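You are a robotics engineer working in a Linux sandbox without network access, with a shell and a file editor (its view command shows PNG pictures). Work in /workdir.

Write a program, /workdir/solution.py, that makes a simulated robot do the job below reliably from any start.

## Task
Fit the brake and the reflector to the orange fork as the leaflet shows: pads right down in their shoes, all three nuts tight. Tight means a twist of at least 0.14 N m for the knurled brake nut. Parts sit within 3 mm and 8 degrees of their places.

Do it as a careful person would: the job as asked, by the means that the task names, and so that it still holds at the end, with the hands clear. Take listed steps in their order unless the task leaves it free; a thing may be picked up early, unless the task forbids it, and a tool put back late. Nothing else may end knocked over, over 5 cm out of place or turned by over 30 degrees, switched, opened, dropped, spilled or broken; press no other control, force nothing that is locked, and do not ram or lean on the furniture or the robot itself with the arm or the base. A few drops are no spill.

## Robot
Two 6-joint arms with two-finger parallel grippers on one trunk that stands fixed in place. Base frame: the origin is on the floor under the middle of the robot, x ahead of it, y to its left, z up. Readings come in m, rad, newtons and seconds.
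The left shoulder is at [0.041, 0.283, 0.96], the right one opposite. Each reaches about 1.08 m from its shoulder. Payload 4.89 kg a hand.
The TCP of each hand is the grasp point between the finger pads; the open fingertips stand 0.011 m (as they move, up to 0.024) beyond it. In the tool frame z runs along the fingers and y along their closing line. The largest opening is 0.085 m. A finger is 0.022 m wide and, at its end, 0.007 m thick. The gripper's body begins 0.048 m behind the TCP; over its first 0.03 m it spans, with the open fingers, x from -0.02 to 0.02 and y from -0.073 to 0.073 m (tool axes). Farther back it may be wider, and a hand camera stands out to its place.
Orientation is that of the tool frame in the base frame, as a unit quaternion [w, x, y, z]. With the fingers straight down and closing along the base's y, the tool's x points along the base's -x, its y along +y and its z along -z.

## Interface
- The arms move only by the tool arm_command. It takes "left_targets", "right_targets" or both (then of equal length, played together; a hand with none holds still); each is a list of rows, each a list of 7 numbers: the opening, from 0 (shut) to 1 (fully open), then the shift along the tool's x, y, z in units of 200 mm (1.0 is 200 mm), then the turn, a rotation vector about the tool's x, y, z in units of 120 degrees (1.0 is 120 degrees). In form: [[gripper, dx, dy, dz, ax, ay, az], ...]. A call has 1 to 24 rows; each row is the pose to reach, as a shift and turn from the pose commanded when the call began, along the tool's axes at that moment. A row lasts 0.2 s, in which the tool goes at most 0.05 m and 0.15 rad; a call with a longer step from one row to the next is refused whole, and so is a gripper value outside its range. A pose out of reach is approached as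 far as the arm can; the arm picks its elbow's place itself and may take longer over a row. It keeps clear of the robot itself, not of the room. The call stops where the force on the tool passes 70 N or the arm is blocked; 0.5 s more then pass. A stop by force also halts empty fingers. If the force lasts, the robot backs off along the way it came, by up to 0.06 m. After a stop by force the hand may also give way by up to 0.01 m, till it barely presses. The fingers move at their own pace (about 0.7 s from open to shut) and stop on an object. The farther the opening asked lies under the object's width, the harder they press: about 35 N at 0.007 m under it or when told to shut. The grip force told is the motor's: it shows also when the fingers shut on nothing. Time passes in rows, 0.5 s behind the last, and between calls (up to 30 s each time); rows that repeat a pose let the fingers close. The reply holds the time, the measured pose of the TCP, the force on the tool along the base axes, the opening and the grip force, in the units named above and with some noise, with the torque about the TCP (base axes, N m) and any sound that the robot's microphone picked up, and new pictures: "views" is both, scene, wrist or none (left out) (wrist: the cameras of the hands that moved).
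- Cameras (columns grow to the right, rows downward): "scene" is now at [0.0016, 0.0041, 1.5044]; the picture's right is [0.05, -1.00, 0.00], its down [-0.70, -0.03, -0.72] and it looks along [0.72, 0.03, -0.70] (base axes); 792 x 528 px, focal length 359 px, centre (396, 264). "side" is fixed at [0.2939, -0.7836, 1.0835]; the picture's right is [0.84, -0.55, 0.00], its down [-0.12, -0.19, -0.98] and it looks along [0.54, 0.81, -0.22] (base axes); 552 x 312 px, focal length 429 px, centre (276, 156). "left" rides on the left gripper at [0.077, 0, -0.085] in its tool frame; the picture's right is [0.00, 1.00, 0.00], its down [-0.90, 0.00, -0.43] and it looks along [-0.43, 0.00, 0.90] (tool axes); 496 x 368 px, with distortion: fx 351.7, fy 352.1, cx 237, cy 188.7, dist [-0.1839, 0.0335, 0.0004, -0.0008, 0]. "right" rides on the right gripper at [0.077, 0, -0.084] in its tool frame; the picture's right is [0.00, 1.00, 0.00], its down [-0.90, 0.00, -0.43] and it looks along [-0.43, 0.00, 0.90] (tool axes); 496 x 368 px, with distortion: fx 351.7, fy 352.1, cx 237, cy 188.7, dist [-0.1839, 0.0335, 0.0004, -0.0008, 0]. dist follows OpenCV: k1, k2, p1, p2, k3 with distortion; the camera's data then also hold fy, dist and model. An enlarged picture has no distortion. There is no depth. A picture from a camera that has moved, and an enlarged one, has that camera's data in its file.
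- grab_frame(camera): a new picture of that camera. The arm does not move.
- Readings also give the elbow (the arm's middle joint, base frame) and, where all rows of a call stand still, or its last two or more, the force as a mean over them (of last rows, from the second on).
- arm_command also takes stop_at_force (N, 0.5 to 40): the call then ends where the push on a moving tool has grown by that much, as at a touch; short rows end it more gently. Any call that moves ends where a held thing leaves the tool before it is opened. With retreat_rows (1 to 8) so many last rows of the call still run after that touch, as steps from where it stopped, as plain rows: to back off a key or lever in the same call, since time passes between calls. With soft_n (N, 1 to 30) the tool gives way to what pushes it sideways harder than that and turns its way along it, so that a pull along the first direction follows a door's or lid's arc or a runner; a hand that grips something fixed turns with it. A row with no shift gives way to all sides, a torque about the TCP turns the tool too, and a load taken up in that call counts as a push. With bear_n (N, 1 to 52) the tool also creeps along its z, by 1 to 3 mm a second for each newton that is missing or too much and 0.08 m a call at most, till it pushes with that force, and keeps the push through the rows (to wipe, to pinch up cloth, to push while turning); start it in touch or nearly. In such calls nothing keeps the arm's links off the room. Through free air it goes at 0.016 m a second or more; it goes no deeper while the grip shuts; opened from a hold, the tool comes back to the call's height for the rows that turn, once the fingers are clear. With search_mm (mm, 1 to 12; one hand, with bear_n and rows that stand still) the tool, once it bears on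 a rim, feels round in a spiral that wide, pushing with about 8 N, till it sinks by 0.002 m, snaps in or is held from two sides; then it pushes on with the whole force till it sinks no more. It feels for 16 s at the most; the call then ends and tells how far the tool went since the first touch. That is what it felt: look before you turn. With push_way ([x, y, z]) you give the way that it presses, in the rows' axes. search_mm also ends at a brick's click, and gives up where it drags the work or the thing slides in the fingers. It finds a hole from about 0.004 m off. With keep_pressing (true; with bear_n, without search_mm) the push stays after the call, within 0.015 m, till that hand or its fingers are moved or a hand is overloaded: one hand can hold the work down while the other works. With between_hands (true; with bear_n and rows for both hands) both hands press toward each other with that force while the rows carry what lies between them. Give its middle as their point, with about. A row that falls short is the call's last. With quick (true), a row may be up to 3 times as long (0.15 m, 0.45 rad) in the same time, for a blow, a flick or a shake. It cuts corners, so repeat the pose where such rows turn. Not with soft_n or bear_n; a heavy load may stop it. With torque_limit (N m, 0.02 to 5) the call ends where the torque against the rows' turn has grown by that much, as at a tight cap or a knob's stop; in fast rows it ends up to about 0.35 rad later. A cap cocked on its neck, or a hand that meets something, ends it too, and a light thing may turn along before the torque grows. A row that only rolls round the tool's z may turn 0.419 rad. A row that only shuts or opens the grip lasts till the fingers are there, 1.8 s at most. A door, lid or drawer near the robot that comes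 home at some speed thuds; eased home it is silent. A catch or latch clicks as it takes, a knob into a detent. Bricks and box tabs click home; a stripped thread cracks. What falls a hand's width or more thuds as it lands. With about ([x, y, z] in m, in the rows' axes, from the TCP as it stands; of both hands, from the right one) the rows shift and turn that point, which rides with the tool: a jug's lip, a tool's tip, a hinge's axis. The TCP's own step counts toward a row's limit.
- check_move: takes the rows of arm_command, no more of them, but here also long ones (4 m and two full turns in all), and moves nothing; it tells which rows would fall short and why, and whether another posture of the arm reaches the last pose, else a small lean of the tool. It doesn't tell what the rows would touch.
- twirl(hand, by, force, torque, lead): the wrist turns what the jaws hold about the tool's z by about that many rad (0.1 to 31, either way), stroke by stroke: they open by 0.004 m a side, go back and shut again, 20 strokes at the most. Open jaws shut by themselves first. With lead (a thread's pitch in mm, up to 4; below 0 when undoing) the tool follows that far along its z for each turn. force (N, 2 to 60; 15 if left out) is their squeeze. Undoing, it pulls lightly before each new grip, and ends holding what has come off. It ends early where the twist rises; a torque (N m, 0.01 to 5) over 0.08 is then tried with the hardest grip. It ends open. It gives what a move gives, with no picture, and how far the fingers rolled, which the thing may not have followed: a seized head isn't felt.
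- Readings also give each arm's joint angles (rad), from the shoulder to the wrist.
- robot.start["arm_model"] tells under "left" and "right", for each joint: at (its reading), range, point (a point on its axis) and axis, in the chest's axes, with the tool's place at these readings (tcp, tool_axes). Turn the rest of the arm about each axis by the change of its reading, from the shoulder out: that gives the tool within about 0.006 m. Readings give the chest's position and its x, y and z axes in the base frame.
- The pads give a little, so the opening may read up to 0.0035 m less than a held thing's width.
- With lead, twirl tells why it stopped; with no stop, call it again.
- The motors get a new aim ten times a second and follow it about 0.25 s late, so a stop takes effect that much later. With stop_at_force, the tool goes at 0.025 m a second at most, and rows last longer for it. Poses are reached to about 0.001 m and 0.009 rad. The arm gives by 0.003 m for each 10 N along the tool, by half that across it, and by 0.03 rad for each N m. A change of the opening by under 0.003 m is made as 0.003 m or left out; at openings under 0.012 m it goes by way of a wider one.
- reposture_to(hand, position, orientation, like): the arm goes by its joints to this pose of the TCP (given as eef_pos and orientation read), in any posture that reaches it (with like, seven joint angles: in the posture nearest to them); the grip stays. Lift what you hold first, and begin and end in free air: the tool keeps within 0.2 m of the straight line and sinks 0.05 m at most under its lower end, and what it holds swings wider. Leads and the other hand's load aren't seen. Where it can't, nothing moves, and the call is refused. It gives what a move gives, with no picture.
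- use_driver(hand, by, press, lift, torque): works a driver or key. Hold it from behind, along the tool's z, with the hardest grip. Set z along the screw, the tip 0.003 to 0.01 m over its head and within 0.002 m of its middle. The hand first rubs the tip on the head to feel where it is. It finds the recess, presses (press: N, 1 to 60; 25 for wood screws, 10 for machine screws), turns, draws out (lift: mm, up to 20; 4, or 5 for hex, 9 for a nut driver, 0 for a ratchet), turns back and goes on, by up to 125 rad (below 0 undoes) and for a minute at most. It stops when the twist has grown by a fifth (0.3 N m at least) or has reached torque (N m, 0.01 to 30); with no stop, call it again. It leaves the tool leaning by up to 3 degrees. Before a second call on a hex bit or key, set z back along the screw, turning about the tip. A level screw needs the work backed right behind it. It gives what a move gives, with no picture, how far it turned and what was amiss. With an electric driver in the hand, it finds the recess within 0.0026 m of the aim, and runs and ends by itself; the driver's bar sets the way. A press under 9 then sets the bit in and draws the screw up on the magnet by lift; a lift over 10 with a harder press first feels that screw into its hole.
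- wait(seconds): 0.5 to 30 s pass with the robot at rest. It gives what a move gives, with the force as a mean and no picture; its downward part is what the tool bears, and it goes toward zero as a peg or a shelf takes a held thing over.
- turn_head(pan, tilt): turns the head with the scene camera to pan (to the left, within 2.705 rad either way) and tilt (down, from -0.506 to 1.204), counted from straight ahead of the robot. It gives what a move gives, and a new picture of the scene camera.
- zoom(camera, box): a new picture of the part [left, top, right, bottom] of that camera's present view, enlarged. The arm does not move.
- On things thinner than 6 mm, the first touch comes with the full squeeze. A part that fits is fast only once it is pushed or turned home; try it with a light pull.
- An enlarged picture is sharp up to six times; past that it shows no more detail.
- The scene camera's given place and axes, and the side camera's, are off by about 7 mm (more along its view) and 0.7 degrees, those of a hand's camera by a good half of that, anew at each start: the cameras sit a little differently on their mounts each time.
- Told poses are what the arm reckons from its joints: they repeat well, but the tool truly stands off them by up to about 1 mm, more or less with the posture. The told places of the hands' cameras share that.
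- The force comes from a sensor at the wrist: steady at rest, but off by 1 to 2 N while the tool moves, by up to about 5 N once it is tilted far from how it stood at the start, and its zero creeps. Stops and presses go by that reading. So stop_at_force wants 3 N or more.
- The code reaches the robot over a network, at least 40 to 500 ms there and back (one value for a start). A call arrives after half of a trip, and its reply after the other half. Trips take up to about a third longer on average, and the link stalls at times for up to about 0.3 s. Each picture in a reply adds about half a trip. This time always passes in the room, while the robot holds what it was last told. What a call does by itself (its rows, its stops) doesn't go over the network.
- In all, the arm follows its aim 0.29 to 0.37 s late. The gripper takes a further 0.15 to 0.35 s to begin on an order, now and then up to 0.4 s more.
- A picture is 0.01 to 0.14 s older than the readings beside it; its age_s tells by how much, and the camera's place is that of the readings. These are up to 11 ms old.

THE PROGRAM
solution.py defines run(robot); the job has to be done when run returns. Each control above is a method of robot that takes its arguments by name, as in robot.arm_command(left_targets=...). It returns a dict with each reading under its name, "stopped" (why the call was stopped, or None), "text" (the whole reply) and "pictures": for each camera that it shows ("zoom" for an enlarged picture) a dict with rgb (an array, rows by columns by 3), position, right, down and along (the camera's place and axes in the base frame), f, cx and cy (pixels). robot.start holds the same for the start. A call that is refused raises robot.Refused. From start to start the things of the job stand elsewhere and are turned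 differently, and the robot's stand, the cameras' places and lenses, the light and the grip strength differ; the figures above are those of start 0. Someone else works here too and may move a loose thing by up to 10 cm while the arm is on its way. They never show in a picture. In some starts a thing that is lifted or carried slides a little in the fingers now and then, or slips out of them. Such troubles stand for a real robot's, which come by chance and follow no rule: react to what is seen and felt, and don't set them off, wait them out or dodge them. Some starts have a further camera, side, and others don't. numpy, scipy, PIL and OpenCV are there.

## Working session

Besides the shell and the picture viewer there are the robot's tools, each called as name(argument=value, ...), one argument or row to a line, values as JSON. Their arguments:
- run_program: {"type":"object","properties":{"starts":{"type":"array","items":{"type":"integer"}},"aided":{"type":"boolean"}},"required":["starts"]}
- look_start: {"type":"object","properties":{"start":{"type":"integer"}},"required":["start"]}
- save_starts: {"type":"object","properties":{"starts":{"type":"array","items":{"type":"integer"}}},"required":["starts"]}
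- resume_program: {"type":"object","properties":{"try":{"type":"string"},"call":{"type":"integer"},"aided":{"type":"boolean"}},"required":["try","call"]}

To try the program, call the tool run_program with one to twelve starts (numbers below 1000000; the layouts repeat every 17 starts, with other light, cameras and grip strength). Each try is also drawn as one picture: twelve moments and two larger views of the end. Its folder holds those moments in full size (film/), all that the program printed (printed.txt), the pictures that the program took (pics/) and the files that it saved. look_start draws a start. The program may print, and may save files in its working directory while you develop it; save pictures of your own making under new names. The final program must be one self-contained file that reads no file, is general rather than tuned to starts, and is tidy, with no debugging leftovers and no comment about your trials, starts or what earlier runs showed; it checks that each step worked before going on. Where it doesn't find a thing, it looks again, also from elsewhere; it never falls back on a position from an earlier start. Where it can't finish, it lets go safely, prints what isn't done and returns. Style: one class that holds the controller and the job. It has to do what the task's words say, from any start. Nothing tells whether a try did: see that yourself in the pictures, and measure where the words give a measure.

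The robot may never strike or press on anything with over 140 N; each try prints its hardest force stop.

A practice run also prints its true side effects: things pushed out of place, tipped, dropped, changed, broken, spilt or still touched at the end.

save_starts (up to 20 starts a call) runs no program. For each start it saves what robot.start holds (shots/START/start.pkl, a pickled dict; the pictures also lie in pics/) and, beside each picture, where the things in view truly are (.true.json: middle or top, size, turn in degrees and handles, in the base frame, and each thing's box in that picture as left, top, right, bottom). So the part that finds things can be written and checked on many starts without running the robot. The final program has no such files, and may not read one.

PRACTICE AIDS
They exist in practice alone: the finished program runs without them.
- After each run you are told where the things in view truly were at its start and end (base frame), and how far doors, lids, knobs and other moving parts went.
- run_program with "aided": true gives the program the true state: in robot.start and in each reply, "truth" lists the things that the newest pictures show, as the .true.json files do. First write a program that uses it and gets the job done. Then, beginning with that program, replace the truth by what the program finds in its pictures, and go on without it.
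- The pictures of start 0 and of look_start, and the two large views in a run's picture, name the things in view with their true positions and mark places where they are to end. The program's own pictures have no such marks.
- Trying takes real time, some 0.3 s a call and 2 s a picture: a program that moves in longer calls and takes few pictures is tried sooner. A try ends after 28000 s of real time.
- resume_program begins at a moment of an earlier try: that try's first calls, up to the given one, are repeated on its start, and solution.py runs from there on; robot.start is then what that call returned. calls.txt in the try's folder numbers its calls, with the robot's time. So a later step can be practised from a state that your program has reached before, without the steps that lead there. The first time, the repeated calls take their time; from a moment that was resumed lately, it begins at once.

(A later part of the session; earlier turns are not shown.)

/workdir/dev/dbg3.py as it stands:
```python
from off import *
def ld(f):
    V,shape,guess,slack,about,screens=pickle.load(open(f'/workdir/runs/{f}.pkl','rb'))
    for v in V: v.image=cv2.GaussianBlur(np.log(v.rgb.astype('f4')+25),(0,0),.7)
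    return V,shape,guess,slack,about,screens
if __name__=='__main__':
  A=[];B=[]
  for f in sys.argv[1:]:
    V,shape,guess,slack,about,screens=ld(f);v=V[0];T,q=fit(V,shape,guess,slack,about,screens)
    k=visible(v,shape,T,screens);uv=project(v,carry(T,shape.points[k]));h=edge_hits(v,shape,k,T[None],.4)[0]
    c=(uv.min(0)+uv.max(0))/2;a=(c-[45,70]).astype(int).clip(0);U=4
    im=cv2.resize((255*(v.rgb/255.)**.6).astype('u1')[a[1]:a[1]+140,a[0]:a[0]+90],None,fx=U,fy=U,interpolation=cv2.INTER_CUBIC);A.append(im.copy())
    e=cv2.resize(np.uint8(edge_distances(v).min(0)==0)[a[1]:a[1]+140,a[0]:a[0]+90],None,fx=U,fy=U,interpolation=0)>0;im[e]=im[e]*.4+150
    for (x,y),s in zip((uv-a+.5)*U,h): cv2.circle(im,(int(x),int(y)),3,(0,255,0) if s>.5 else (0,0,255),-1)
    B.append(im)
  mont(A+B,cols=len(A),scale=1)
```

```bash
cd /workdir; sed -n 1,345p src/e_job.py
```

```text
    # ---- finding the kit

    def lay_out(self):
        """The fixtures of the kit's board, and its parts with the holders in which to seek them first."""
        self.board, self.fork = Record(name="board", pose=np.eye(4)), make_thing("fork", STUDS, np.eye(4))
        rests = [make_thing("rest", rest(), shift(x, -135)) for x in (-345, 235)]
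        pockets = [make_thing("pocket", pocket(), shift(x, -175)) for x in (-165, -120)]
        pegs = [make_thing("peg", peg(), shift(*place)) for place in
                ((-65, -185), (-17, -185), (-65, -130), (-17, -130), (50, -160), (100, -160), (150, -160))]
        posts = [make_seat(thing, shift(z=42), 8) for thing in rests]
        slots = [make_seat(thing, turn(z=angle), 14, 2) for thing in pockets for angle in (0, np.pi)]
        pins = [make_seat(thing, shift(z=12), 7) for thing in pegs]

        def rolled(*angles):
            return [turn(x=angle * DEG) for angle in angles]

        def rings(name, radius, height, colour, levels, stands):
            sites = [((0, 0, z), 0, 2 * radius, (z - levels[0]) / 100) for z in levels]
            return [make_part(name, ring(radius, height), colour, pose_on(stand), sites, stands, is_round=True,
                              flip=shift(z=height) @ turn(x=np.pi), lying=rolled(0, 90)[:1 + (height > 5)])
                    for stand in stands]

        self.arms = [make_part(name, brake_arm(side), "grey", None,
                               [((30, 20.2 * side, z), 0, 18, abs(z - 4) / 200) for z in (6, -4, 12, -14, -26)]
                               + [((0, 0, 9), (90 + off) * DEG, 23, abs(off) / 300) for off in (0, -15, 15, -30, 30, -40, 40)],
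                               posts, [(-4, 0, 16), (4, 0, 16), (70, 0, 16)],
                               lying=rolled(55 * side, 90, -90, 180), propped=rolled(0, 28 * side))
                     for name, side in (("clamp arm", -1), ("cradle arm", 1))]
        self.pads = [make_part("pad", pad(), "red", thing.pose,
                               [((0, 0, z), 90 * DEG, 7.9, 0) for z in (54, 57)] + [((0, -2, z), 0, 12, 0.3) for z in (54, 57)],
                               slots, sight=22 * DEG, flip=shift(z=60) @ turn(y=np.pi), propped=rolled(0),
                               lying=[turn(x=90 * DEG) @ turn(z=angle * DEG) for angle in (0, 106, 180)]) for thing in pockets]
        self.washers = rings("washer", 9, 2, "brass", (1,), pins[:2])
        self.sleeves = rings("sleeve", 7, 12, "grey", (9,), pins[2:4])
        self.nuts = rings("nut", 9, 10, "grey", (6, 8, 10), pins[4:])
        self.booster = make_part("booster", booster(), "red", shift(-385, 0, 12),
                                 [((29.9 + 51.7 * np.cos(angle), 50 * np.sin(angle), z), angle, 18.5, z / 20)
                                  for z in (3, 5.5) for angle in np.arange(-105, 106, 15) * DEG],
                                 marks=[(x, y, 5) for x in (-5, 3) for y in (-42, 42)], flip=shift(z=5) @ turn(x=np.pi))
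        self.reflector = make_part("reflector", reflector(), "grey", shift(331, 0, 10),
                                   [((x, 0, 5), 90 * DEG, 52, 0) for x in (42, 50)]
                                   + [((46, y, z), 0, 36, z / 20) for y in (-19, -15, 15, 19) for z in (4, 6)],
                                   marks=[(0, 0, 3), (19, 0, 3)], lying=rolled(0, 90, -90, 180))
        rails = ([box(x - 3, x + 3, -58, 58, 0, 12) for x in (-363, -323)]
                 + [box(x - 3, x + 3, -26, 26, 0, 10) for x in (345, 381)])
        self.fixtures = [self.fork, make_thing("jig", JIG + rails, np.eye(4)), *rests, *pockets, *pegs]
        self.parts = [*self.arms, *self.pads, *self.washers, *self.sleeves, self.booster, *self.nuts, self.reflector]
        for part in self.parts:
            part.grasps, part.widths, part.looseness = self.grasps(part)

    def spot_jig(self, views, guesses):
        """The kit's rough pose from the orange fork over its blue plate, or None."""
        plate = np.array([(x, y, 6.0) for x in range(-180, 220, 22) for y in (-60, 0, 60)])
        legs = filling(make_shape(LEGS), 90)
        poses, scores = hunt(blob_scorer(views, [("orange", legs), ("blue", plate)], 20), guesses, legs, LEVEL, 20, 2)
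        return poses[0] if scores[0] > 0.08 else None

    def survey(self):
        for hand in HANDS:
            self.hand = hand
            self.park()
        guesses = twist([(x, y, BENCH_HEIGHT, 0, 0, angle * DEG) for x in range(550, 1200, 25)
                         for y in range(-450, 451, 30) for angle in range(0, 360, 12)])
        for pan in (0, 0.4, -0.4):
            self.reply = self.robot.turn_head(pan=pan, tilt=0.7)
            self.kit = self.spot_jig([make_view(self.reply["pictures"]["scene"])], guesses)
            if self.kit is not None:
                break
        else:
            raise RuntimeError("the fork is not in sight")
        for hand, arm, x in zip(HANDS, self.arms[::-1], (-320, 270)):
            self.use(hand)
            views = self.calibrate(np.array([x, -150, 15]))
            self.find_kit()
            arm.last_seen = shift(x, -150)
            arm.pose = next((pose for _, pose in self.spot(arm, views, np.array([x, -150]), 170)), None)

    def calibrate(self, point):
        """Learn how the camera of the hand in use sits on its mount; gives the views used."""
        views = [view for aside in ((-70, -25, 0), (0, 45, 20), (70, -25, 0))
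                 for view in self.inspect(point + aside, 140, 1)]
        for distance, half in ((210, 80), (250, 100)):
            views += self.inspect(point, half, 5, distance)
            result = calibrate(views)
            if result is not None:
                self.mount[self.hand] = result[0]
                for view in views:
                    view.camera = view.told @ result[0]
                return views
        raise RuntimeError(f"the {self.hand} camera shows too little to measure by")

    def find_kit(self):
        """Measure the kit's pose with the camera of the hand in use."""
        for distance in (220, 260, 300):
            views = self.inspect(np.array([40, 0, 60]), 0.5 * distance, 3, distance)
            guesses = self.kit @ twist([(x, y, 0, 0, 0, angle * DEG) for x in range(-120, 121, 15)
                                        for y in range(-120, 121, 15) for angle in range(-30, 31, 6)])
            rough = self.spot_jig(views, guesses)
            if rough is not None:
                self.kit = fit(views, make_shape(STUDS + PLATE), rough, np.array([8, 4, 4, 0, 0, 0.02]),
                               screens=[(make_shape(LEGS, 50), rough)])[0]
                self.kit, score = fit(views, self.fork.shape, self.kit, np.array([1.5, 1.5, 1.5, 0, 0, 0.005]),
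                                      screens=self.screens(self.fork))
                if score > 0.4:
                    return
        raise RuntimeError("the fork's studs can't be made out")

    # ---- finding the parts

    def spot(self, part, views, around, span, likely=()):
        """The scores and poses, best first, at which a part may show in these views within `span` of a point."""
        steps = np.linspace(-span, span, int(2 * span / np.clip(part.size / 2, 5, 14)) + 1)
        places = twist([(around[0] + x, around[1] + y, 0, 0, 0, angle * DEG) for x in steps for y in steps
                        for angle in (range(0, 180, 30) if part.is_round else range(0, 360, 18))])
        places[:, 2, 3] = ground(places[:, :3, 3])
        places = self.kit @ places[places[:, 2, 3] < 10]
        if not views or not len(places):
            return []
        known = [(thing.shape, self.kit @ thing.pose) for thing in self.things(part, *self.fixtures[1:])]
        blobs, guesses = blob_scorer(views, [(part.colour, part.filling[:40])], 8, known), list(likely)

        def score(poses, blur):
            return blobs(poses, blur) + outline_scores(views, part.shape, poses, blur / 2)

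        for lie in part.lying + part.propped:
            poses = ranked(blobs, places @ lie, 5)[0][:1500]
            for jitter in (LEVEL, np.ones(6)):
                guesses += list(inv(self.kit) @ hunt(score, poses, part.filling, jitter, 3 + part.size / 12, 2)[0])
        guesses = list(likely) + list(inv(self.kit) @ ranked(score, self.kit @ guesses, 1.5)[0][:6])
        others = np.array([(other.pose @ other.middle)[:3, 3] for other in self.things(part, *self.fixtures)])
        found = []
        for pose, score in sorted((self.measure_loose(part, views, guess) for guess in guesses), key=lambda pair: -pair[1]):
            middle = (pose @ part.middle)[:3, 3]
            if score > 0.36 and heights(part, pose).min() > -4 and norm(others - middle, axis=1).min() > 5.5:
                found.append((score, pose))
                others = np.vstack([others, middle])
        return found

    def face(self, point):
        """Use the hand that can look at a point of the kit's frame from the most sides."""
        point = carry(self.kit, point[None])[0]
        self.use(max(HANDS, key=lambda hand: len(list(self.vantages(hand, point, 220))) + 2 * (hand == self.hand)))

    def confirm(self, part, pose, least):
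        """Look closely whether a part lies at about this pose, and note it if it shows well enough."""
        middle = (pose @ part.middle)[:3, 3]
        views = self.inspect(middle, part.size + 18, 4, 170)
        for score, pose in self.spot(part, views, middle, 12, [pose]):
            if score > least:
                part.pose = shift(z=-min(heights(part, pose).min(), 0)) @ pose
                return True
        return False

    def search(self, part, seat):
        """Find a part: first where it was last seen, then all over the board and round it."""
        last = (part.last_seen @ part.middle)[:3, 3]
        likely = [part.last_seen, pose_on(seat, seat.drop * seat.threaded)] + [pose_on(stand) for stand in part.stands]
        places = sorted((np.array([x, y, 10]) for x in range(-450, 451, 180) for y in (-190, -50, 90)),
                        key=lambda place: norm(place - last))
        for distance, least in ((250, 0.62 if part.is_round else 0.46), (210, 0.57 if part.is_round else 0.4)):
            for place in [np.r_[last[:2], min(last[2], 40)]] + places:
                self.face(place)
                near = [pose for pose in likely if norm((pose[:3, 3] - place)[:2]) < 100]
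                found = self.spot(part, self.inspect(place, 130, 3, distance), place, 130, near)
                if any(self.confirm(part, pose, least) for _, pose in found[:3]):
                    return
        raise LookupError(f"the {part.name} is nowhere to be seen")

    # ---- planning

    def strain(self, hand, tools, rise, sight=None):
        """What each tool pose costs in reach, lean and the slant of its sight; endless where it won't do."""
        spare = np.minimum(reach(hand, tools), reach(hand, shift(z=rise) @ tools))
        lean = np.arccos(-tools[..., 2, 2].clip(-1, 1))
        slant = np.arccos(-(tools[..., 2, :3] @ unit(PINCH - self.eye[hand][:3, 3])).clip(-1, 1))
        cost = 0.15 * lean + 0.03 * np.maximum(0, 25 - spare)
        if sight is None:
            cost += 0.4 * slant ** 2
        else:
            cost += 1.2 * (slant - sight) ** 2 + (slant < sight / 2)
        return np.where((spare > 2) & (lean < 66 * DEG) & (slant < 80 * DEG), cost, np.inf)

    def approach(self, tool):
        """The way off a part: as near straight up as the open fingers allow."""
        return unit(UP - tool[:3, 1] * tool[2, 1])

    def grasps(self, part):
        """The tool's poses in a part's frame that grip it, their widths, and their costs in hold and view."""
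        offsets = np.array([(0, 4), (0, 8), (0, 14), (6, 5), (-6, 5), (4, 7), (-4, 7), (8.5, 2), (-8.5, 2)]
                           + [(0, 1), (10, 0.7), (-10, 0.7)] * int(np.ptp(part.shape.points, axis=0).min() < 9))
        swings = np.array([turn(z=flip) @ turn(y=roll * DEG) for flip in (-np.pi / 2, np.pi / 2)
                           for roll in np.arange(0, 360, 7.5) if abs(roll - 180) < 113 or len(part.flips) == 1])
        hold = np.minimum(offsets[:, 1], 11 - abs(offsets[:, 0]))
        looseness = np.tile(np.maximum(0, 4 / hold - 0.5), len(swings))
        eye, results = self.eye["left"], []
        for point, heading, width, cost in part.sites:
            site = shift(*point) @ turn(z=heading)
            tips = np.array([shift(across, 0, depth - finger_tip(width)) for across, depth in offsets])
            tools = (site @ swings[:, None] @ tips).reshape(-1, 4, 4)
            marks = carry(inv(tools), part.marks).reshape(-1, 3)
            rays = carry(inv(eye), marks)
            unseen = (abs(rays[:, :2]) > rays[:, 2:] * [0.75, 0.56]).any(1) | hidden(fingers(width).solids, marks, eye[:3, 3])
            results.append((tools, np.full(len(tools), width), cost + looseness + 0.008 * abs((inv(site) @ part.middle)[1, 3])
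                            + 2 * unseen.reshape(len(tools), -1).mean(1) ** 2))
        return [np.concatenate(column) for column in zip(*results)]

    def make_ends(self, part, pose, variants, price, others):
        """For each hand, what each grasp of a part costs at one end of a move, with a `price` for the tool's poses.

        The part is gripped as if turned by one of the variants, which leave it looking the same.
        """
        tools, ends = pose @ variants @ part.grasps[:, None], {}
        for hand in HANDS:
            costs = price(hand, tools)
            ends[hand] = Record(pose=pose, variants=variants, costs=costs, least=costs.min(1), chosen={}, others=others)
        return ends

    def pickings(self, part, pose):
        """The ends at which a part is taken up; a grip like one that failed there costs more."""
        def price(hand, tools):
            costs = self.strain(hand, self.kit @ tools, 40)
            for miss in part.misses:
                likeness = (tools[..., :3, 1] @ miss[:3, 1] * (tools[..., :3, 2] @ miss[:3, 2])) ** 8
                costs += likeness / (1 + (norm((tools - miss)[..., :3, 3], axis=-1) / 25) ** 2)
            return costs

        flips = [flip for flip in part.flips if (pose @ flip)[2, 2] > -0.7] or part.flips
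        return self.make_ends(part, pose, np.vstack([flip @ part.spins for flip in flips]), price, self.obstacles(part))

    def placings(self, part, seat):
        """The ends at which a part is set on a seat; a nut needs room for its first turn too."""
        def price(hand, tools):
            costs = self.strain(hand, self.kit @ tools, seat.depth + 7, None if seat.base is self.board else part.sight)
            return np.max([np.roll(costs, count, 1) for count in range(round(first_turn / SPIN) + 1)], 0)

        pose, first_turn, others = pose_on(seat, seat.drop), FIRST_TURN * seat.threaded, self.obstacles(part)
        if seat.threaded:
            others = carry(swung(pose, np.eye(4), 0, first_turn, 0.3), others).reshape(-1, 3)
        return self.make_ends(part, pose, part.spins, price, others)

    def refine(self, part, hand, end, number):
        """Choose the variant for a grasp at one end, with its clearance counted into the cost.

        The open fingers must clear the other things and the part itself, the shut ones only the former.
        """
        costs, both = end.costs[number], np.vstack([end.others, carry(end.pose, part.cloud)])
        order, end.least[number], end.chosen[number] = np.argsort(costs), np.inf, None
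        for index in (*order[:6], *order[6::3]):
            if costs[index] >= end.least[number]:
                break
            tool = end.pose @ end.variants[index] @ part.grasps[number]
            room, way = np.inf, self.approach(tool)
            for back, spread, cloud in ((0, 6, both), (0, 0, end.others), (10, 6, both), (25, 6, both), (50, 6, both)):
                if room > 0.8:
                    room = min(room, self.clearance(hand, shift(*back * way) @ tool, part.widths[number] + spread, cloud))
            cost = costs[index] + 0.4 * max(0, 2.7 - room)
            if room > 0.8 and cost < end.least[number]:
                end.least[number], end.chosen[number] = cost, end.variants[index]

    def plan(self, part, pickings, placings, limit=np.inf):
        """The cheapest hand and grasp that suit both ends of a move, or None if none costs less than the limit."""
        best = None
        for hand in sorted(HANDS, key=lambda hand: hand != self.hand):
            first, last = pickings[hand], placings[hand]
            while True:
                totals = part.looseness + first.least + last.least + 0.2 * (hand != self.hand)
                number = totals.argmin()
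                if totals[number] >= limit:
                    break
                rough = [end for end in (first, last) if number not in end.chosen]
                if rough:
                    self.refine(part, hand, rough[0], number)
                else:
                    limit = totals[number]
                    best = Record(cost=limit, hand=hand, width=part.widths[number], grasp=part.grasps[number],
                                  turned=first.chosen[number], spin=last.chosen[number])
        return best

    def plan_strokes(self, nut, seat):
        """The hand, its grasp at mid stroke and its swing each way that turn a nut on its stud."""
        axis, cloud, best = pose_on(seat), self.obstacles(nut), Record(merit=-np.inf)
        spins = np.array([turn(z=angle) for angle in np.arange(0, 360, 5) * DEG])
        for hand, lean in itertools.product(HANDS, np.arange(-60, 61, 6) * DEG):
            side = np.copysign(11, lean)
            lowest_corner = shift(side * (abs(lean) / (45 * DEG) - 1), 0, 2.5)
            grasps = spins @ lowest_corner @ leaning(lean, 0) @ shift(side, 0, -finger_tip(NUT_WIDTH))
            free = np.array([reach(hand, self.kit @ tool) > 6 and reach(hand, shift(z=20) @ self.kit @ tool) > 2
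                             and self.clearance(hand, tool, NUT_WIDTH + 6, cloud) > 1.8 for tool in axis @ grasps])
            for count in range(1, 9):
                free = free & np.roll(free, 1) & np.roll(free, -1)
                merit = count - 2 * abs(lean) - 2 * (hand != self.hand) - (lean < 0)
                if free.any() and merit > best.merit:
                    roomy = np.argmax(np.where(free, reach(hand, self.kit @ axis @ grasps), -1))
                    best = Record(merit=merit, hand=hand, grasp=grasps[roomy], swing=5 * count * DEG)
        if best.merit == -np.inf:
            raise RuntimeError("no hand can turn the nut")
        return best

    def bare_spots(self, part):
        """Seats on the open board for a part, one for each way that it can lie and point."""
        cloud = self.obstacles(part)
        places = np.array(list(itertools.product(range(-300, 301, 15), range(-200, -109, 15))))
        openness = cdist(places, cloud[::5, :2]).min(1)
        places = places[np.argsort(0.1 * norm(places - (part.pose @ part.middle)[:2, 3], axis=1) - openness)[:40]]
        for lie in part.lying:
            for heading in range(0, 360, 360 if part.is_round and lie[2, 2] > 0.5 else 45):
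                poses = (shift(*place) @ turn(z=heading * DEG) @ lie for place in places)
                free = (pose for pose in poses if self.part_clearance(part, pose, cloud) > 14)
                yield from (make_seat(self.board, pose, 0) for pose in itertools.islice(free, 1))

    def route(self, part, seat):
        """The first move on a part's cheapest way to its seat, which may lead over stands and spots for new grips."""
        stands = [stand for stand in part.stands
                  if not any(is_caught(other, stand) for other in self.things(part, *self.fixtures))]
        goal, *stops = (Record(seat=stop, pose=pose_on(stop), cost=np.inf, placings=None, first=None)
                        for stop in (seat, *stands, *self.bare_spots(part)))
        here = Record(pose=part.pose, cost=0.0, first=None)
        while here is not None and here.cost < goal.cost:
            stops, pickings = [stop for stop in stops if stop is not here], self.pickings(part, here.pose)
            for stop in (goal, *stops):
                spent = here.cost + REGRIP_COST * (stop is not goal)
                limit = min(stop.cost, goal.cost - 0.5 * (stop is not goal)) - spent
                if limit > 0.1:
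                    stop.placings = stop.placings or self.placings(part, stop.seat)
                    plan = self.plan(part, pickings, stop.placings, limit)
                    if plan is not None:
                        stop.cost, stop.first = spent + plan.cost, here.first or Record(seat=stop.seat, **vars(plan))
            here = min(stops, key=lambda stop: stop.cost, default=None)
        return goal.first

    # ---- measuring

    def lose(self, part, pose, why="is not where it should be"):
        """Note that a part has to be sought anew, beginning at this pose."""
        part.last_seen, part.pose = inv(self.kit) @ pose, None
        if part is self.load:
            self.load = None
        raise RuntimeError(f"the {part.name} {why}")

    def measure_part(self, part, views, guess, place, height, tilt):
        """The pose in the kit's frame of a part near a guess, and how well it shows there."""
        guess, slack = self.kit @ guess, np.array([place, place, height, tilt, tilt, 0.03 * place])
        pose, score = fit(views, part.shape, guess, slack, shift(*(guess @ part.middle)[:3, 3]), self.screens(part))
        return inv(self.kit) @ pose, score
```

```bash
cd /workdir; sed -n 346,700p src/e_job.py
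```

```text
    def measure_loose(self, part, views, guess):
        """Like measure_part for a part at any tilt; it is taken to lie or stand squarely if it shows as well so."""
        guess = max((guess @ flip for flip in part.flips), key=lambda pose: pose[2, 2])
        pose, score = self.measure_part(part, views, guess, 2, 2, 0.06)
        square, rival = self.measure_part(part, views, squared(part, pose), 1, 1, 0)
        return (square, rival) if rival > score - 0.03 else (pose, score)

    def measure_load(self):
        """See how the part lies in the fingers. One view tells little along its line of sight, so that stays."""
        part, tool, (across, _, along) = self.load, self.tool(self.hand), PINCH - self.eye[self.hand][:3, 3]
        guess, pinch, screens = tool @ self.grip, tool @ shift(*PINCH) @ turn(y=np.arctan2(across, along)), self.screens()
        view = self.look((guess @ part.middle)[:3, 3], part.size + 12)
        pose, score = fit([view], part.shape, guess, np.array([0.8, 0.5, 0.3, 0.01, 0.015, 0.03]), pinch, screens)
        if score < 0.7:
            slid, better = fit([view], part.shape, guess, np.array([4, 0.7, 0.5, 0.02, 0.15, 0.1]), pinch, screens)
            pose = slid if better > max(0.45, score + 0.13) else pose
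        self.grip = inv(tool) @ pose

    def measure_base(self, base, views, point):
        """See where the fork, a stand or a fitted part is near a point."""
        if base is self.board:
            return
        is_part = any(base is part for part in self.parts)
        pose, score = fit(views, base.shape, self.kit @ base.pose,
                          np.array([1.5, 1.5, 0.8, 0, 0, 0.04 if is_part else 0.001]), shift(*point), self.screens(base))
        if score < 0.35:
            raise RuntimeError(f"the {base.name} can't be made out")
        if is_part:
            base.pose = inv(self.kit) @ pose
        else:
            self.kit = pose @ inv(base.pose)

    def place_of(self, seat, height=0.0):
        return self.kit @ pose_on(seat, height)

    def height_over(self, seat):
        return (self.tool(self.hand) @ self.grip - self.place_of(seat))[2, 3]

    def check_seat(self, part, seat):
        """See how far down its way to a seat a part has come that was just let go."""
        point = (self.place_of(seat) @ part.middle)[:3, 3]
        self.opening[self.hand] = 70
        views = self.look_twice(self.aim[self.hand], point, part.size + 22)
        part.pose = pose_on(seat)
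        self.measure_base(seat.base, views, point)
        part.pose, least = None, 0.42
        for height in np.arange(0, seat.depth / 2 + 6, 4):
            pose, score = self.measure_part(part, views, pose_on(seat, height), 1, 2, 0.02)
            if score > least:
                part.pose, least = pose, score + 0.05
            if least > 0.65:
                break
        if part.pose is None:
            self.lose(part, self.place_of(seat))

    # ---- handling

    def come_to(self, part, plan):
        """Bring the open hand over a part, and see where it lies now."""
        self.use(plan.hand)
        middle = (part.pose @ part.middle)[:3, 3]
        views = self.inspect(middle, part.size + 14, 2, 170)
        tool = self.kit @ part.pose @ plan.turned @ plan.grasp
        self.opening[self.hand] = 70
        self.travel(shift(*45 * self.approach(tool)) @ tool, land=False)
        views.append(self.look(carry(self.kit, middle[None])[0], part.size + 10))
        pose, score = self.measure_part(part, views, part.pose, 2, 1, 0.01 if part.is_round else 0.05)
        if score < 0.38:
            self.lose(part, self.kit @ part.pose)
        part.pose = self.measure_part(part, views[-1:], pose, 0.6, 0.1, 0.002)[0] @ plan.turned

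    def take(self, part, plan, seat):
        """Grip a part; a flat one on the board is taken with the fingertips down on the wood."""
        self.come_to(part, plan)
        tool, sink = self.kit @ part.pose @ plan.grasp, 2 * (heights(part, part.pose).max() < 7)
        way = self.approach(tool)
        part.misses.append(part.pose @ plan.grasp)
        self.set_opening(plan.width + 6)
        self.settle(shift(*20 * way) @ tool, inv(plan.grasp), 0, 0.7)
        goal = shift(*-(20 + sink) * way) @ self.aim[self.hand]
        if self.move(goal, 2.5, stop_at_force=5) and norm((self.tool(self.hand) - goal)[:3, 3]) > 2 + sink:
            raise RuntimeError(f"the fingers met something beside the {part.name}")
        self.set_opening(0)
        self.load, self.width, self.origin = part, plan.width, make_seat(self.board, part.pose, 0)
        self.grip = twist(untwist(inv(self.tool(self.hand)) @ tool) * [1, 0, 1, 0, 1, 0]) @ inv(plan.grasp)
        for stand in (seat, *part.stands):
            if is_caught(part, stand):
                self.origin = make_seat(stand.base, stand.pose @ turn(z=offset(part, stand)[5]), stand.depth, stand.drop)

    def line_up(self, seat, spin, aside):
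        """Bring the held part right over a seat, by what the camera shows of both."""
        part, point = self.load, self.place_of(seat, seat.depth - 8)[:3, 3]
        views = self.look_twice(self.place_of(seat, seat.depth + 12) @ spin @ inv(self.grip), point, 30 + part.size / 2)
        self.measure_load()
        self.measure_base(seat.base, views, point)
        home = pose_on(seat, seat.drop) @ spin @ inv(self.grip)
        if seat is not self.origin and self.clearance(self.hand, home, self.width, self.obstacles()) < -3:
            raise RuntimeError(f"the {part.name} has slid too far in the fingers")
        hover = shift(*aside) @ self.place_of(seat, seat.depth + 5) @ spin @ inv(self.grip)
        self.travel(shift(z=6) @ hover)
        self.settle(hover, self.grip, part.size / 2, 0.35 + part.size / 500)

    def slide(self, seat, height, step, **options):
        """Move the held part along its way to a seat, to this height over it."""
        way = (self.kit @ seat.base.pose)[:3, 2] * (height - self.height_over(seat))
        return self.move(shift(*way) @ self.aim[self.hand], step, **options)

    def bear_down(self, idle, force):
        """Press down in short steps, giving way to the side; says whether the part slid on."""
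        caught = self.tool(self.hand)[2, 3]
        for _ in range(14):
            push = self.force() - idle
            if push[2] > force:
                break
            if push[2] < 2 and self.tool(self.hand)[2, 3] < caught - 2.5:
                return True
            step = np.clip(0.15 * (force - push[2]), 0.6, 1.4)
            self.move(shift(*(0.12 * push[:2]).clip(-0.6, 0.6), -step) @ self.aim[self.hand])
        return False

    def insert(self, seat, push):
        """Lower the held part onto a seat; says whether it has gone so far that it may be let go."""
        idle = self.force()
        for _ in range(6):
            if not self.slide(seat, seat.drop if seat.drop and not seat.threaded else -5, 0.8, stop_at_force=4):
                break
            if self.height_over(seat) < seat.drop + 1.5 and not push:
                break
            if not self.bear_down(idle, max(push, 7)):
                break
        if seat.threaded:
            return self.catch_thread(seat, idle)
        return self.height_over(seat) < max(seat.drop + 3, seat.depth / 2)

    def catch_thread(self, seat, idle):
        """Turn the nut that rests on its stud; says whether it then holds against a light pull."""
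        self.follow(swung(self.place_of(seat), self.aim[self.hand], 0, -FIRST_TURN))
        for _ in range(7):
            self.move(shift(z=1.5) @ self.aim[self.hand])
            if (self.force() - idle)[2] < -3.5:
                return True
        return False

    def place(self, seat, spin):
        """Bring the held part onto a seat, feeling round a little at need; says whether it got there."""
        for count, aside in enumerate(((0, 0), (0, 0), (0.9, 0), (-0.9, 0), (0, 0.9), (0, -0.9))):
            if count:
                self.slide(seat, seat.depth + 10, 5)
            self.line_up(seat, spin, aside)
            if self.insert(seat, seat.push):
                return True
        return False

    def swing(self, turning, end, opening, **options):
        """Set the opening, then swing the hand round a nut's axis to this angle from mid stroke."""
        tool, aim = turning.axis @ turning.grasp, self.aim[self.hand]
        start = untwist(inv(turning.axis) @ aim @ inv(turning.grasp))[5]
        poses = [aim] * int(opening != self.opening[self.hand]) + list(swung(turning.axis, tool, start, end)[1:])
        self.play([(pose, opening) for pose in poses], **options)

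    def stroke(self, turning):
        """Go back open, grip and turn clockwise; a side pull from the nut shows where its axis truly is."""
        self.swing(turning, turning.swing, NUT_WIDTH + 6)
        self.take_bearings(0.7)
        idle = self.force()
        self.swing(turning, -turning.swing, 0, torque_limit=0.45)
        turning.axis = shift(*(0.04 * (self.force() - idle)[:2]).clip(-0.3, 0.3)) @ turning.axis

    def twist_held(self, turning):
        """The most twist that the nut takes as the fingers turn on it, less the sensor's own reading."""
        angles, twists = np.linspace(20, -20, 13) * DEG, []
        for opening in (NUT_WIDTH + 6, 0):
            self.swing(turning, angles[0], NUT_WIDTH + 6)
            for angle in angles:
                self.swing(turning, angle, opening)
                lever = (self.tool(self.hand) - turning.axis)[:3, 3] / 1000
                twists.append(self.reply[f"{self.hand}_torque"][2] + np.cross(lever, self.force())[2])
        idle, gripping = np.reshape(twists, (2, -1))
        return np.convolve(gripping - np.polyval(np.polyfit(angles, idle, 1), angles), np.ones(3) / 3, "valid").max()

    def reach_nut(self, nut, seat):
        """Bring the open fingers round a nut on its stud; gives the plan for turning it."""
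        plan = self.plan_strokes(nut, seat)
        self.use(plan.hand)
        views = self.inspect(nut.pose[:3, 3], 35, 3, 170)
        self.measure_base(seat.base, views, (self.kit @ nut.pose)[:3, 3])
        pose, score = self.measure_part(nut, views, nut.pose, 1, 2, 0)
        if score < 0.42:
            self.lose(nut, self.kit @ nut.pose)
        nut.pose = pose
        plan.axis = self.kit @ shift(*pose[:2, 3], pose_on(seat)[2, 3])
        self.opening[self.hand] = NUT_WIDTH + 8
        self.travel(shift(z=20) @ plan.axis @ plan.grasp)
        if self.move(plan.axis @ plan.grasp, 2.5, stop_at_force=5):
            raise RuntimeError("the fingers met something beside the nut")
        return plan

    def screw(self, nut, seat):
        """Run a nut down its thread and tighten it with the hardest grip; says whether it is down and fast."""
        turning = self.reach_nut(nut, seat)
        for turns in (offset(nut, seat)[2] / PITCH + 0.7, 1.2, 1.2):
            if nut.twist < SURELY_TIGHT:
                for _ in range(max(2, round(turns * np.pi / turning.swing))):
                    self.stroke(turning)
                nut.twist = max(nut.twist, self.twist_held(turning))
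        self.draw_off(NUT_WIDTH)
        self.check_seat(nut, seat)
        return nut.twist > 0.7 * TIGHT and offset(nut, seat)[2] < 2.5

    def draw_off(self, width):
        """Open the fingers from a thing of this width and take them away."""
        self.set_opening(width + 6)
        self.move(shift(*35 * self.approach(self.aim[self.hand])) @ self.aim[self.hand], 12)

    def let_go(self, seat):
        """Open the fingers from the held part, and see how it has come to lie on this seat."""
        part, self.load = self.load, None
        part.pose = inv(self.kit) @ self.tool(self.hand) @ self.grip
        if seat is not self.origin:
            part.misses.clear()
        self.draw_off(self.width)
        self.check_seat(part, seat)

    def carry_on(self, part, seat):
        """Carry a part to its seat, or to where it can be gripped better for that."""
        plan, part.nudges = self.route(part, seat), 0
        if plan is None:
            self.lose(part, self.kit @ part.pose, "can't be gripped where it lies")
        self.take(part, plan, seat)
        self.slide(self.origin, self.origin.depth + 15, 5)
        if not self.place(plan.seat, plan.spin):
            raise RuntimeError(f"the {part.name} won't go into its place")
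        self.let_go(plan.seat)

    def nudge(self, part, seat):
        """Grip a part that is on its way down to its seat, turn it true and press it home."""
        part.nudges += 1
        plan = self.plan(part, self.pickings(part, part.pose), self.placings(part, seat))
        if plan is not None:
            self.take(part, plan, seat)
            askew = 0 if part.is_round else offset(part, seat)[5]
            self.follow(swung(self.place_of(seat), self.aim[self.hand], 0, -askew, 0.02))
            self.insert(seat, seat.push * (1 + part.nudges))
            self.let_go(seat)

    def recover(self):
        """After a mishap, back off, measure the kit anew, and put back what is still held."""
        self.take_bearings(0)
        if self.load is None:
            self.draw_off(min(self.gap(self.hand), 79))
        else:
            self.move(shift(z=50) @ self.aim[self.hand], 5, stop_at_force=15)
        self.find_kit()
        if self.load is not None:
            self.place(self.origin, np.eye(4))
            self.let_go(self.origin)

    def advance(self, part, seat):
        """Take the next step in fitting a part; says whether it is fitted."""
        if part.pose is None:
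            self.search(part, seat)
        if is_on(part, seat):
            return not seat.threaded or self.screw(part, seat)
        if is_caught(part, seat) and part.nudges < 2 and not seat.threaded:
            self.nudge(part, seat)
        else:
            self.carry_on(part, seat)
        return False

    def put_on(self, part, seat):
        """Fit a part, going on after each mishap."""
        trouble, part.fitted, part.nudges = None, False, 0
        for _ in range(18):
            try:
                if trouble is not None:
                    self.recover()
                trouble = None
                part.fitted = self.advance(part, seat)
                if part.fitted:
                    return
            except (RuntimeError, self.robot.Refused) as error:
                trouble = error
        raise RuntimeError(trouble or f"the {part.name} won't go right down")

    # ---- the job

    def steps(self):
        """The leaflet's parts in order, each with its seat. An arm is set true again once it has its pad."""
        def on_studs(parts, z, **more):
            return [(part, make_seat(self.fork, stud @ shift(z=z), 43 - z, **more)) for part, stud in zip(parts, (FAR, NEAR))]

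        arms = on_studs(self.arms, 0, play=2.2, slew=1.5 * DEG)
        pads = [(part, make_seat(arm, shift(30, 23.4 * side, -33) @ turn(z=(side < 0) * np.pi), 49, push=10, play=2.2))
                for part, arm, side in zip(self.pads, self.arms, (-1, 1))]
        return [*arms, pads[0], arms[0], pads[1], arms[1],
                *on_studs(self.washers, 16, drop=9, play=4), *on_studs(self.sleeves, 18, drop=2),
                (self.booster, make_seat(self.fork, shift(z=96), 13)),
                *on_studs(self.nuts, 35, drop=5, play=9, threaded=True),
                (self.reflector, make_seat(self.fork, CROWN, 13, play=2.5, slew=5 * DEG)),
                (self.nuts[2], make_seat(self.fork, CROWN @ shift(z=3), 10, drop=5, play=9, threaded=True))]

    def lay_down(self):
        """Lower what is still held till it touches, and open the fingers."""
        if self.load is not None:
            self.move(shift(z=-400) @ self.aim[self.hand], 4, stop_at_force=4)
            self.load = None
            self.draw_off(self.width)

    def give_up(self, why):
        """Let go safely, take the hands away and say what isn't done."""
        for action in [self.recover] * (self.load is not None) + [self.lay_down, self.park]:
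            with contextlib.suppress(RuntimeError, self.robot.Refused):
                action()
        print(f"Stopped: {why}. Not fitted:", ", ".join(part.name for part in self.parts if not part.fitted))

    def work(self):
        """Do the leaflet's steps in order, then take the hands away."""
        steps = self.steps()
        try:
            self.survey()
            for done, (part, seat) in enumerate(steps, 1):
                self.put_on(part, seat)
                if not any(later.base is part for _, later in steps[done:]):
                    part.pose = pose_on(seat)
            self.park()
        except (RuntimeError, LookupError, self.robot.Refused) as trouble:
            self.give_up(trouble)
        for nut in self.nuts:
            if nut.fitted and nut.twist < TIGHT:
                print(f"A nut may not be tight: the fingers slipped on it at {nut.twist:.3f} N m.")


def run(robot):
    BrakeFitter(robot).work()
```

```bash
cd /workdir/dev; cat harness.py full.py mlcheck.py mlset.py sub.py
```

```text
# ================= dev harness
import pickle,time,os,traceback,inspect as _ins
np.set_printoptions(precision=2,suppress=True,linewidth=170)
import builtins
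def print(*a):
    with open('log.txt','a') as f: builtins.print(*a,file=f)
    if str(a[0]).startswith(('Stopped','RESULT')): builtins.print(*a)
_S=Record(n=0,calls=0,job=None,t0=time.time(),truth=[])
def _draw(view,items,screens=(),up=1.):
    im=(255*(view.rgb/255.)**.75).astype('u1')
    for m,T,col in items:
        k=visible(view,m,T,screens);uv=project(view,carry(T,m.points[k]))
        for u,v in uv: cv2.circle(im,(int(u*16),int(v*16)),12,col,-1,cv2.LINE_AA,4)
    return im
_fit=fit
def _things(r):
    T=r.get('truth')
    return [] if not T else T['things'] if isinstance(T,dict) else T
def _err(shape,T):
    j=_S.job;p=[p for p in j.parts if p.shape is shape]
    if not p or j.kit is None: return ''
    p=p[0];c=carry(T,((shape.points.min(0)+shape.points.max(0))/2)[None])[0]
    L=[t for t in _S.truth if p.name.split()[0] in t['name'] and not(p.name=='booster' and 'sleeve' in t['name']) and not(p.name=='reflector' and 'nut' in t['name'])]
    if not L: return ''
    t=min(L,key=lambda t:norm(1000*np.array(t['centre'])-c));e=(c-1000*np.array(t['centre']))@j.kit[:3,:3]
    yw='' if p.is_round else f" dyaw {(np.degrees(np.arctan2(T[1,0],T[0,0]))-t['yaw']+180)%360-180:.0f}"
    return f"err {np.round(e,1)}{yw} tilt {np.degrees(np.arccos(T[2,2].clip(-1,1))):.0f}/{t.get('tilt')}"
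def fit(views,shape,guess,slack,about=None,screens=()):
    T,q=_fit(views,shape,guess,slack,about,screens);_S.n+=1
    f=_ins.currentframe().f_back;who=f.f_code.co_name
    while who.startswith('<') or who=='measure_part': f=f.f_back;who=f.f_code.co_name
    ab=guess if about is None else about;d=untwist(inv(ab)@T@inv(guess)@ab)*[1,1,1,57.3,57.3,57.3]
    print(f'  fit{_S.n:03d} {who} q={q:.2f}',np.round(d,1),_err(shape,T))
    if views: cv2.imwrite(f'f{_S.n:03d}_{who}.jpg',_draw(views[0],[(shape,T,(0,255,0))],screens)[...,::-1],[1,88])
    if q<.5 and who!='spot': pickle.dump(([Record(**{**v.__dict__,'edges':None,'image':None}) for v in views],shape,guess,slack,about,screens),open(f'f{_S.n:03d}.pkl','wb'))
    return T,q
class _Robot:
    def __init__(s,r): s._r=r;s.start=r.start;s.Refused=r.Refused
    def __getattr__(s,k):
        def f(**a):
            r=getattr(s._r,k)(**a);_S.calls+=1
            if _things(r): _S.truth=_things(r)
            if r.get('stopped'): print(f'  STOP call {_S.calls}:',r['stopped'][:110])
            if 'sound' in r or 'hear' in r.get('text','').lower(): print(f'  SOUND call {_S.calls}:',r.get('sound'))
            return r
        return f
def _trace(name):
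    g=getattr(BrakeFitter,name,None)
    if g is None: return
    def f(s,*a,**k):
        t=time.time()
        try: r=g(s,*a,**k)
        except (RuntimeError,LookupError) as e:
            if not hasattr(e,'told'): e.told=1;print(f'{_S.calls} t={s.reply["time_s"]:.0f} TROUBLE in {name}: {e}'+('' if type(e) in(RuntimeError,LookupError) else traceback.format_exc()))
            raise
        arg=' '.join(x.name for x in a if hasattr(x,'name'))
        if name=='route' and r is None: txt='NONE'
        elif name in('plan','route'):
            txt= f'cost {r.cost:.2f} {r.hand} w{r.width} seat {r.seat.base.name} '
            if r.cost<np.inf:
                txt+=f'g{np.round(carry(r.grasp,PINCH[None])[0])} '
                for T in (s.kit@(a[1] if name=='plan' else a[0].pose)@r.turned@r.grasp,s.kit@pose_on(r.seat)@r.spin@r.grasp):
                    txt+=f'[lean {np.degrees(np.arccos(-T[2,2].clip(-1,1))):.0f} az {np.degrees(np.arctan2(T[1,2],T[0,2])):.0f} camz {T[2,0]:.1f} spare {reach(r.hand,T):.0f}]'
        elif name=='plan_strokes': T=s.kit@a[1].base.pose@a[1].pose@r.grasp;txt=f'{r.hand} swing {r.swing/DEG:.0f} lean {np.degrees(np.arccos(-T[2,2].clip(-1,1))):.0f} az {np.degrees(np.arctan2(T[1,2],T[0,2])):.0f} camz {T[2,0]:.1f} spare {reach(r.hand,T):.0f}'
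        else: txt='' if r is None else f'{len(r)} found' if isinstance(r,list) else str(r)[:60]
        if name in('put_on','survey'): save(s)
        if name=='check_seat': txt=f'off {np.round(offset(a[0],a[1])*[1,1,1,57.3,57.3,57.3],1)}'
        h=s.hand;print(f'{_S.calls} t={s.reply["time_s"]:.0f} {name} {arg}: {txt}'+('' if name in('plan','route') else f' gap {s.gap(h):.1f} F {s.force()}')+(f' h {s.height_over(a[0]):.1f}' if name in('slide','insert') else '')+f' ({time.time()-t:.0f}s)')
        return r
    setattr(BrakeFitter,name,f)
for _n in 'survey calibrate find_kit spot route take line_up slide bear_down insert check_seat put_on screw search confirm nudge recover plan_strokes catch_thread twist_held'.split(): _trace(_n)
_KEEP='aim opening lens eye mount hand kit grip width'.split()
def save(j):
    d={k:getattr(j,k,None) for k in _KEEP};parts=[(p.pose,p.fitted,p.last_seen,p is j.load) for p in j.parts]
    pickle.dump((d,parts,_S.calls,_S.n),open(f'state{_S.calls}.pkl','wb'));print('SAVED',_S.calls)
def begin(robot,state=None):
    r=_Robot(robot)
    if state is None: _S.job=BrakeFitter(r);return _S.job
    j=BrakeFitter.__new__(BrakeFitter);d,parts,_S.calls,_S.n=pickle.load(open('/workdir/runs/'+state,'rb'));j.__dict__.update(d);j.robot=r;j.reply=robot.start
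    j.lay_out();j.load=None;_S.job=j
    for p,(p.pose,p.fitted,p.last_seen,held) in zip(j.parts,parts):
        if held: j.load=p
    return j
def show(j,tag=''):
    h=j.hand;print(tag,_S.calls,'tcp',(inv(j.kit)@j.tool(h))[:3,3],'F',j.force(),'T',np.round(j.reply[h+'_torque'],3).tolist(),'gap',round(j.gap(h),1),j.reply[h+'_grasp_force'])
def snap(j,name,point=None,half=None):
    v=j.look(None if point is None else carry(j.kit,np.array([point],float))[0],half);cv2.imwrite(name+'.jpg',_draw(v,[])[...,::-1]);return v
def tru(j):
    r=j.robot.grab_frame(camera=j.hand)
    for t in r['truth']['things'] if isinstance(r['truth'],dict) else r['truth']:
        if 'nut' in t['name'] and t['centre'][2]>.8: print('   truth',t['centre'],t['yaw'],t['tilt'])
def yaw(j,point):
    r=j.robot.grab_frame(camera=j.hand);T=r['truth']['things'] if isinstance(r['truth'],dict) else r['truth']
    T=[t for t in T if 'nut' in t['name'] and norm(1000*np.array(t['centre'][:2])-point[:2])<10]
    return (T[0]['yaw'],T[0]['centre']) if T else None
def tz(j,axis): return j.reply[f"{j.hand}_torque"][2] + np.cross((j.tool(j.hand) - axis)[:3, 3] / 1000, j.force())[2]
def ang(j,axis,tool): return untwist(inv(axis) @ j.tool(j.hand) @ inv(tool) @ axis)[5]
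def verdict(j):
    if 'truth' not in j.robot.start: return
    seen={}
    for x in (20,135):
        j.inspect(np.array([x,0,80]),60,1,260)
        for cam in (j.hand,'scene'):
            r=j.robot.grab_frame(camera=cam)
            for t in r['truth']['things'] if isinstance(r['truth'],dict) else r['truth']: seen[t['name'],tuple(t['centre'])]=t
    jig=[t for t in seen.values() if t['name']=='fork jig']
    K=shift(*1000*np.array(jig[0]['centre'][:2]),739)@turn(z=jig[0]['yaw']*DEG)@shift(-2.5) if jig else j.kit
    for t in sorted(seen.values(),key=lambda t:t['name']):
        print('TRUE',t['name'],np.round(carry(inv(K),1000*np.array([t['centre']]))[0]),(t['yaw']-(jig[0]['yaw'] if jig else -90)+180)%360-180,t.get('tilt'))
    j.park()
def run(robot):
    j=begin(robot)
    try: j.work()
    except Exception: print('Stopped CRASH',traceback.format_exc()[-600:])
    print('RESULT',sum(p.fitted for p in j.parts),round(time.time()-_S.t0),round(time.process_time()))
    if j.load is None: verdict(j)
from dbg3 import *
S=pickle.load(open('mlset.pkl','rb'));j=BrakeFitter(R0(0))
def one(o):
    f,name,first,c,yaw=o;V,shape,guess,slack,about,screens=ld(f);v=V[0];part=[p for p in j.parts if p.name==name][0]
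    gap=2*v.screens[0][0].solids[0].corners[:,1].min();v.screens=[(fingers(gap-1.6),v.screens[0][1])];sh=part.shape
    A,qa=fit(V,sh,guess,np.array([0.8, 0.7, 0.3, 0.01, 0.02, 0.03]),about,screens)
    t=time.time();B0=fit_blob(v,sh,part.colour,guess,np.array([2.5,.6,.5,.03,.17,.13]),about);t=time.time()-t;B,qb=fit(V,sh,B0,np.array([.5,.5,.3,.01,.015,.03]),about,screens)
    a=edge_scores(V,sh,np.array([A,B]),.4,screens);b=edge_scores(V,sh,np.array([B,A]),.4,screens)[::-1]
    def e(T):
        d=carry(T,((sh.points.min(0)+sh.points.max(0))/2)[None])[0]-c
        return f'{norm(d[:2]):.1f}/{(np.degrees(np.arctan2(T[1,0],T[0,0]))-yaw+90)%180-90:.0f}'
    ims=[]
    for T in (B0,B):
        k=visible(v,sh,T,screens);uv=project(v,carry(T,sh.points[k]))
        if T is B0: m=(uv.min(0)+uv.max(0))/2;a0=(m-[40,65]).astype(int).clip(0)
        im=cv2.resize((255*(v.rgb/255.)**.6).astype('u1')[a0[1]:a0[1]+130,a0[0]:a0[0]+80],(120,195))
        for x,y in (uv-a0+.5)*1.5: cv2.circle(im,(int(x),int(y)),1,(0,255,0),-1)
        ims.append(im)
    return f'{f[2:]:18s} {name[:3]} {int(first)} guess {e(guess)} A {e(A)} B0 {e(B0)} B {e(B)} q {qa:.2f} {qb:.2f} gain {a[1]-a[0]:.2f} {b[1]-b[0]:.2f} {t:.0f}s',np.hstack(ims)
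if __name__=='__main__':
    from multiprocessing import Pool
    R=Pool(2).map(one,S);print('\n'.join(r[0] for r in R));mont([r[1] for r,o in zip(R,S) if o[1]=='pad'][:28],cols=7,scale=1)
# collect hard in-hand cases with their true centres
import job028 as J
from dbg3 import *
out=[]
for f in sorted(glob.glob('/workdir/runs/02[578]_*/log.txt')):
    name=None;prev=False;d=os.path.dirname(f)[14:]
    for l in open(f):
        m=re.search(r' take (.*?):',l)
        if m: name=m[1];first=True
        m=re.search(r'fit(\d+) measure_load q=(\S+) \[.*?\] err \[(.*?)\](?: dyaw (\S+))?',l)
        if m and not prev and os.path.exists(f'/workdir/runs/{d}/f{m[1]}.pkl'):
            V,shape,guess,slack,about,screens=ld(f'{d}/f{m[1]}');T,q=J.fit(V,shape,guess,slack,about,screens)
            c=carry(T,((shape.points.min(0)+shape.points.max(0))/2)[None])[0];e=np.array(m[3].split(),float)
            if abs(q-float(m[2]))<.015: out.append((f'{d}/f{m[1]}',name,first,c-[e[1],-e[0],e[2]],np.degrees(np.arctan2(T[1,0],T[0,0]))-float(m[4] or 0)))
        prev=bool(m)
        if m: first=False
pickle.dump(out,open('mlset.pkl','wb'));print([(o[0][2:].replace('_start','-'),o[1][:3],int(o[2])) for o in out])
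def sub(f,a,b):
    f='/workdir/src/'+{'a':'a_geom','b':'b_kit','c':'c_vision','d':'d_control','e':'e_job'}[f]+'.py'
    s=open(f).read();assert s.count(a)==1,(f,a,s.count(a));open(f,'w').write(s.replace(a,b))
```

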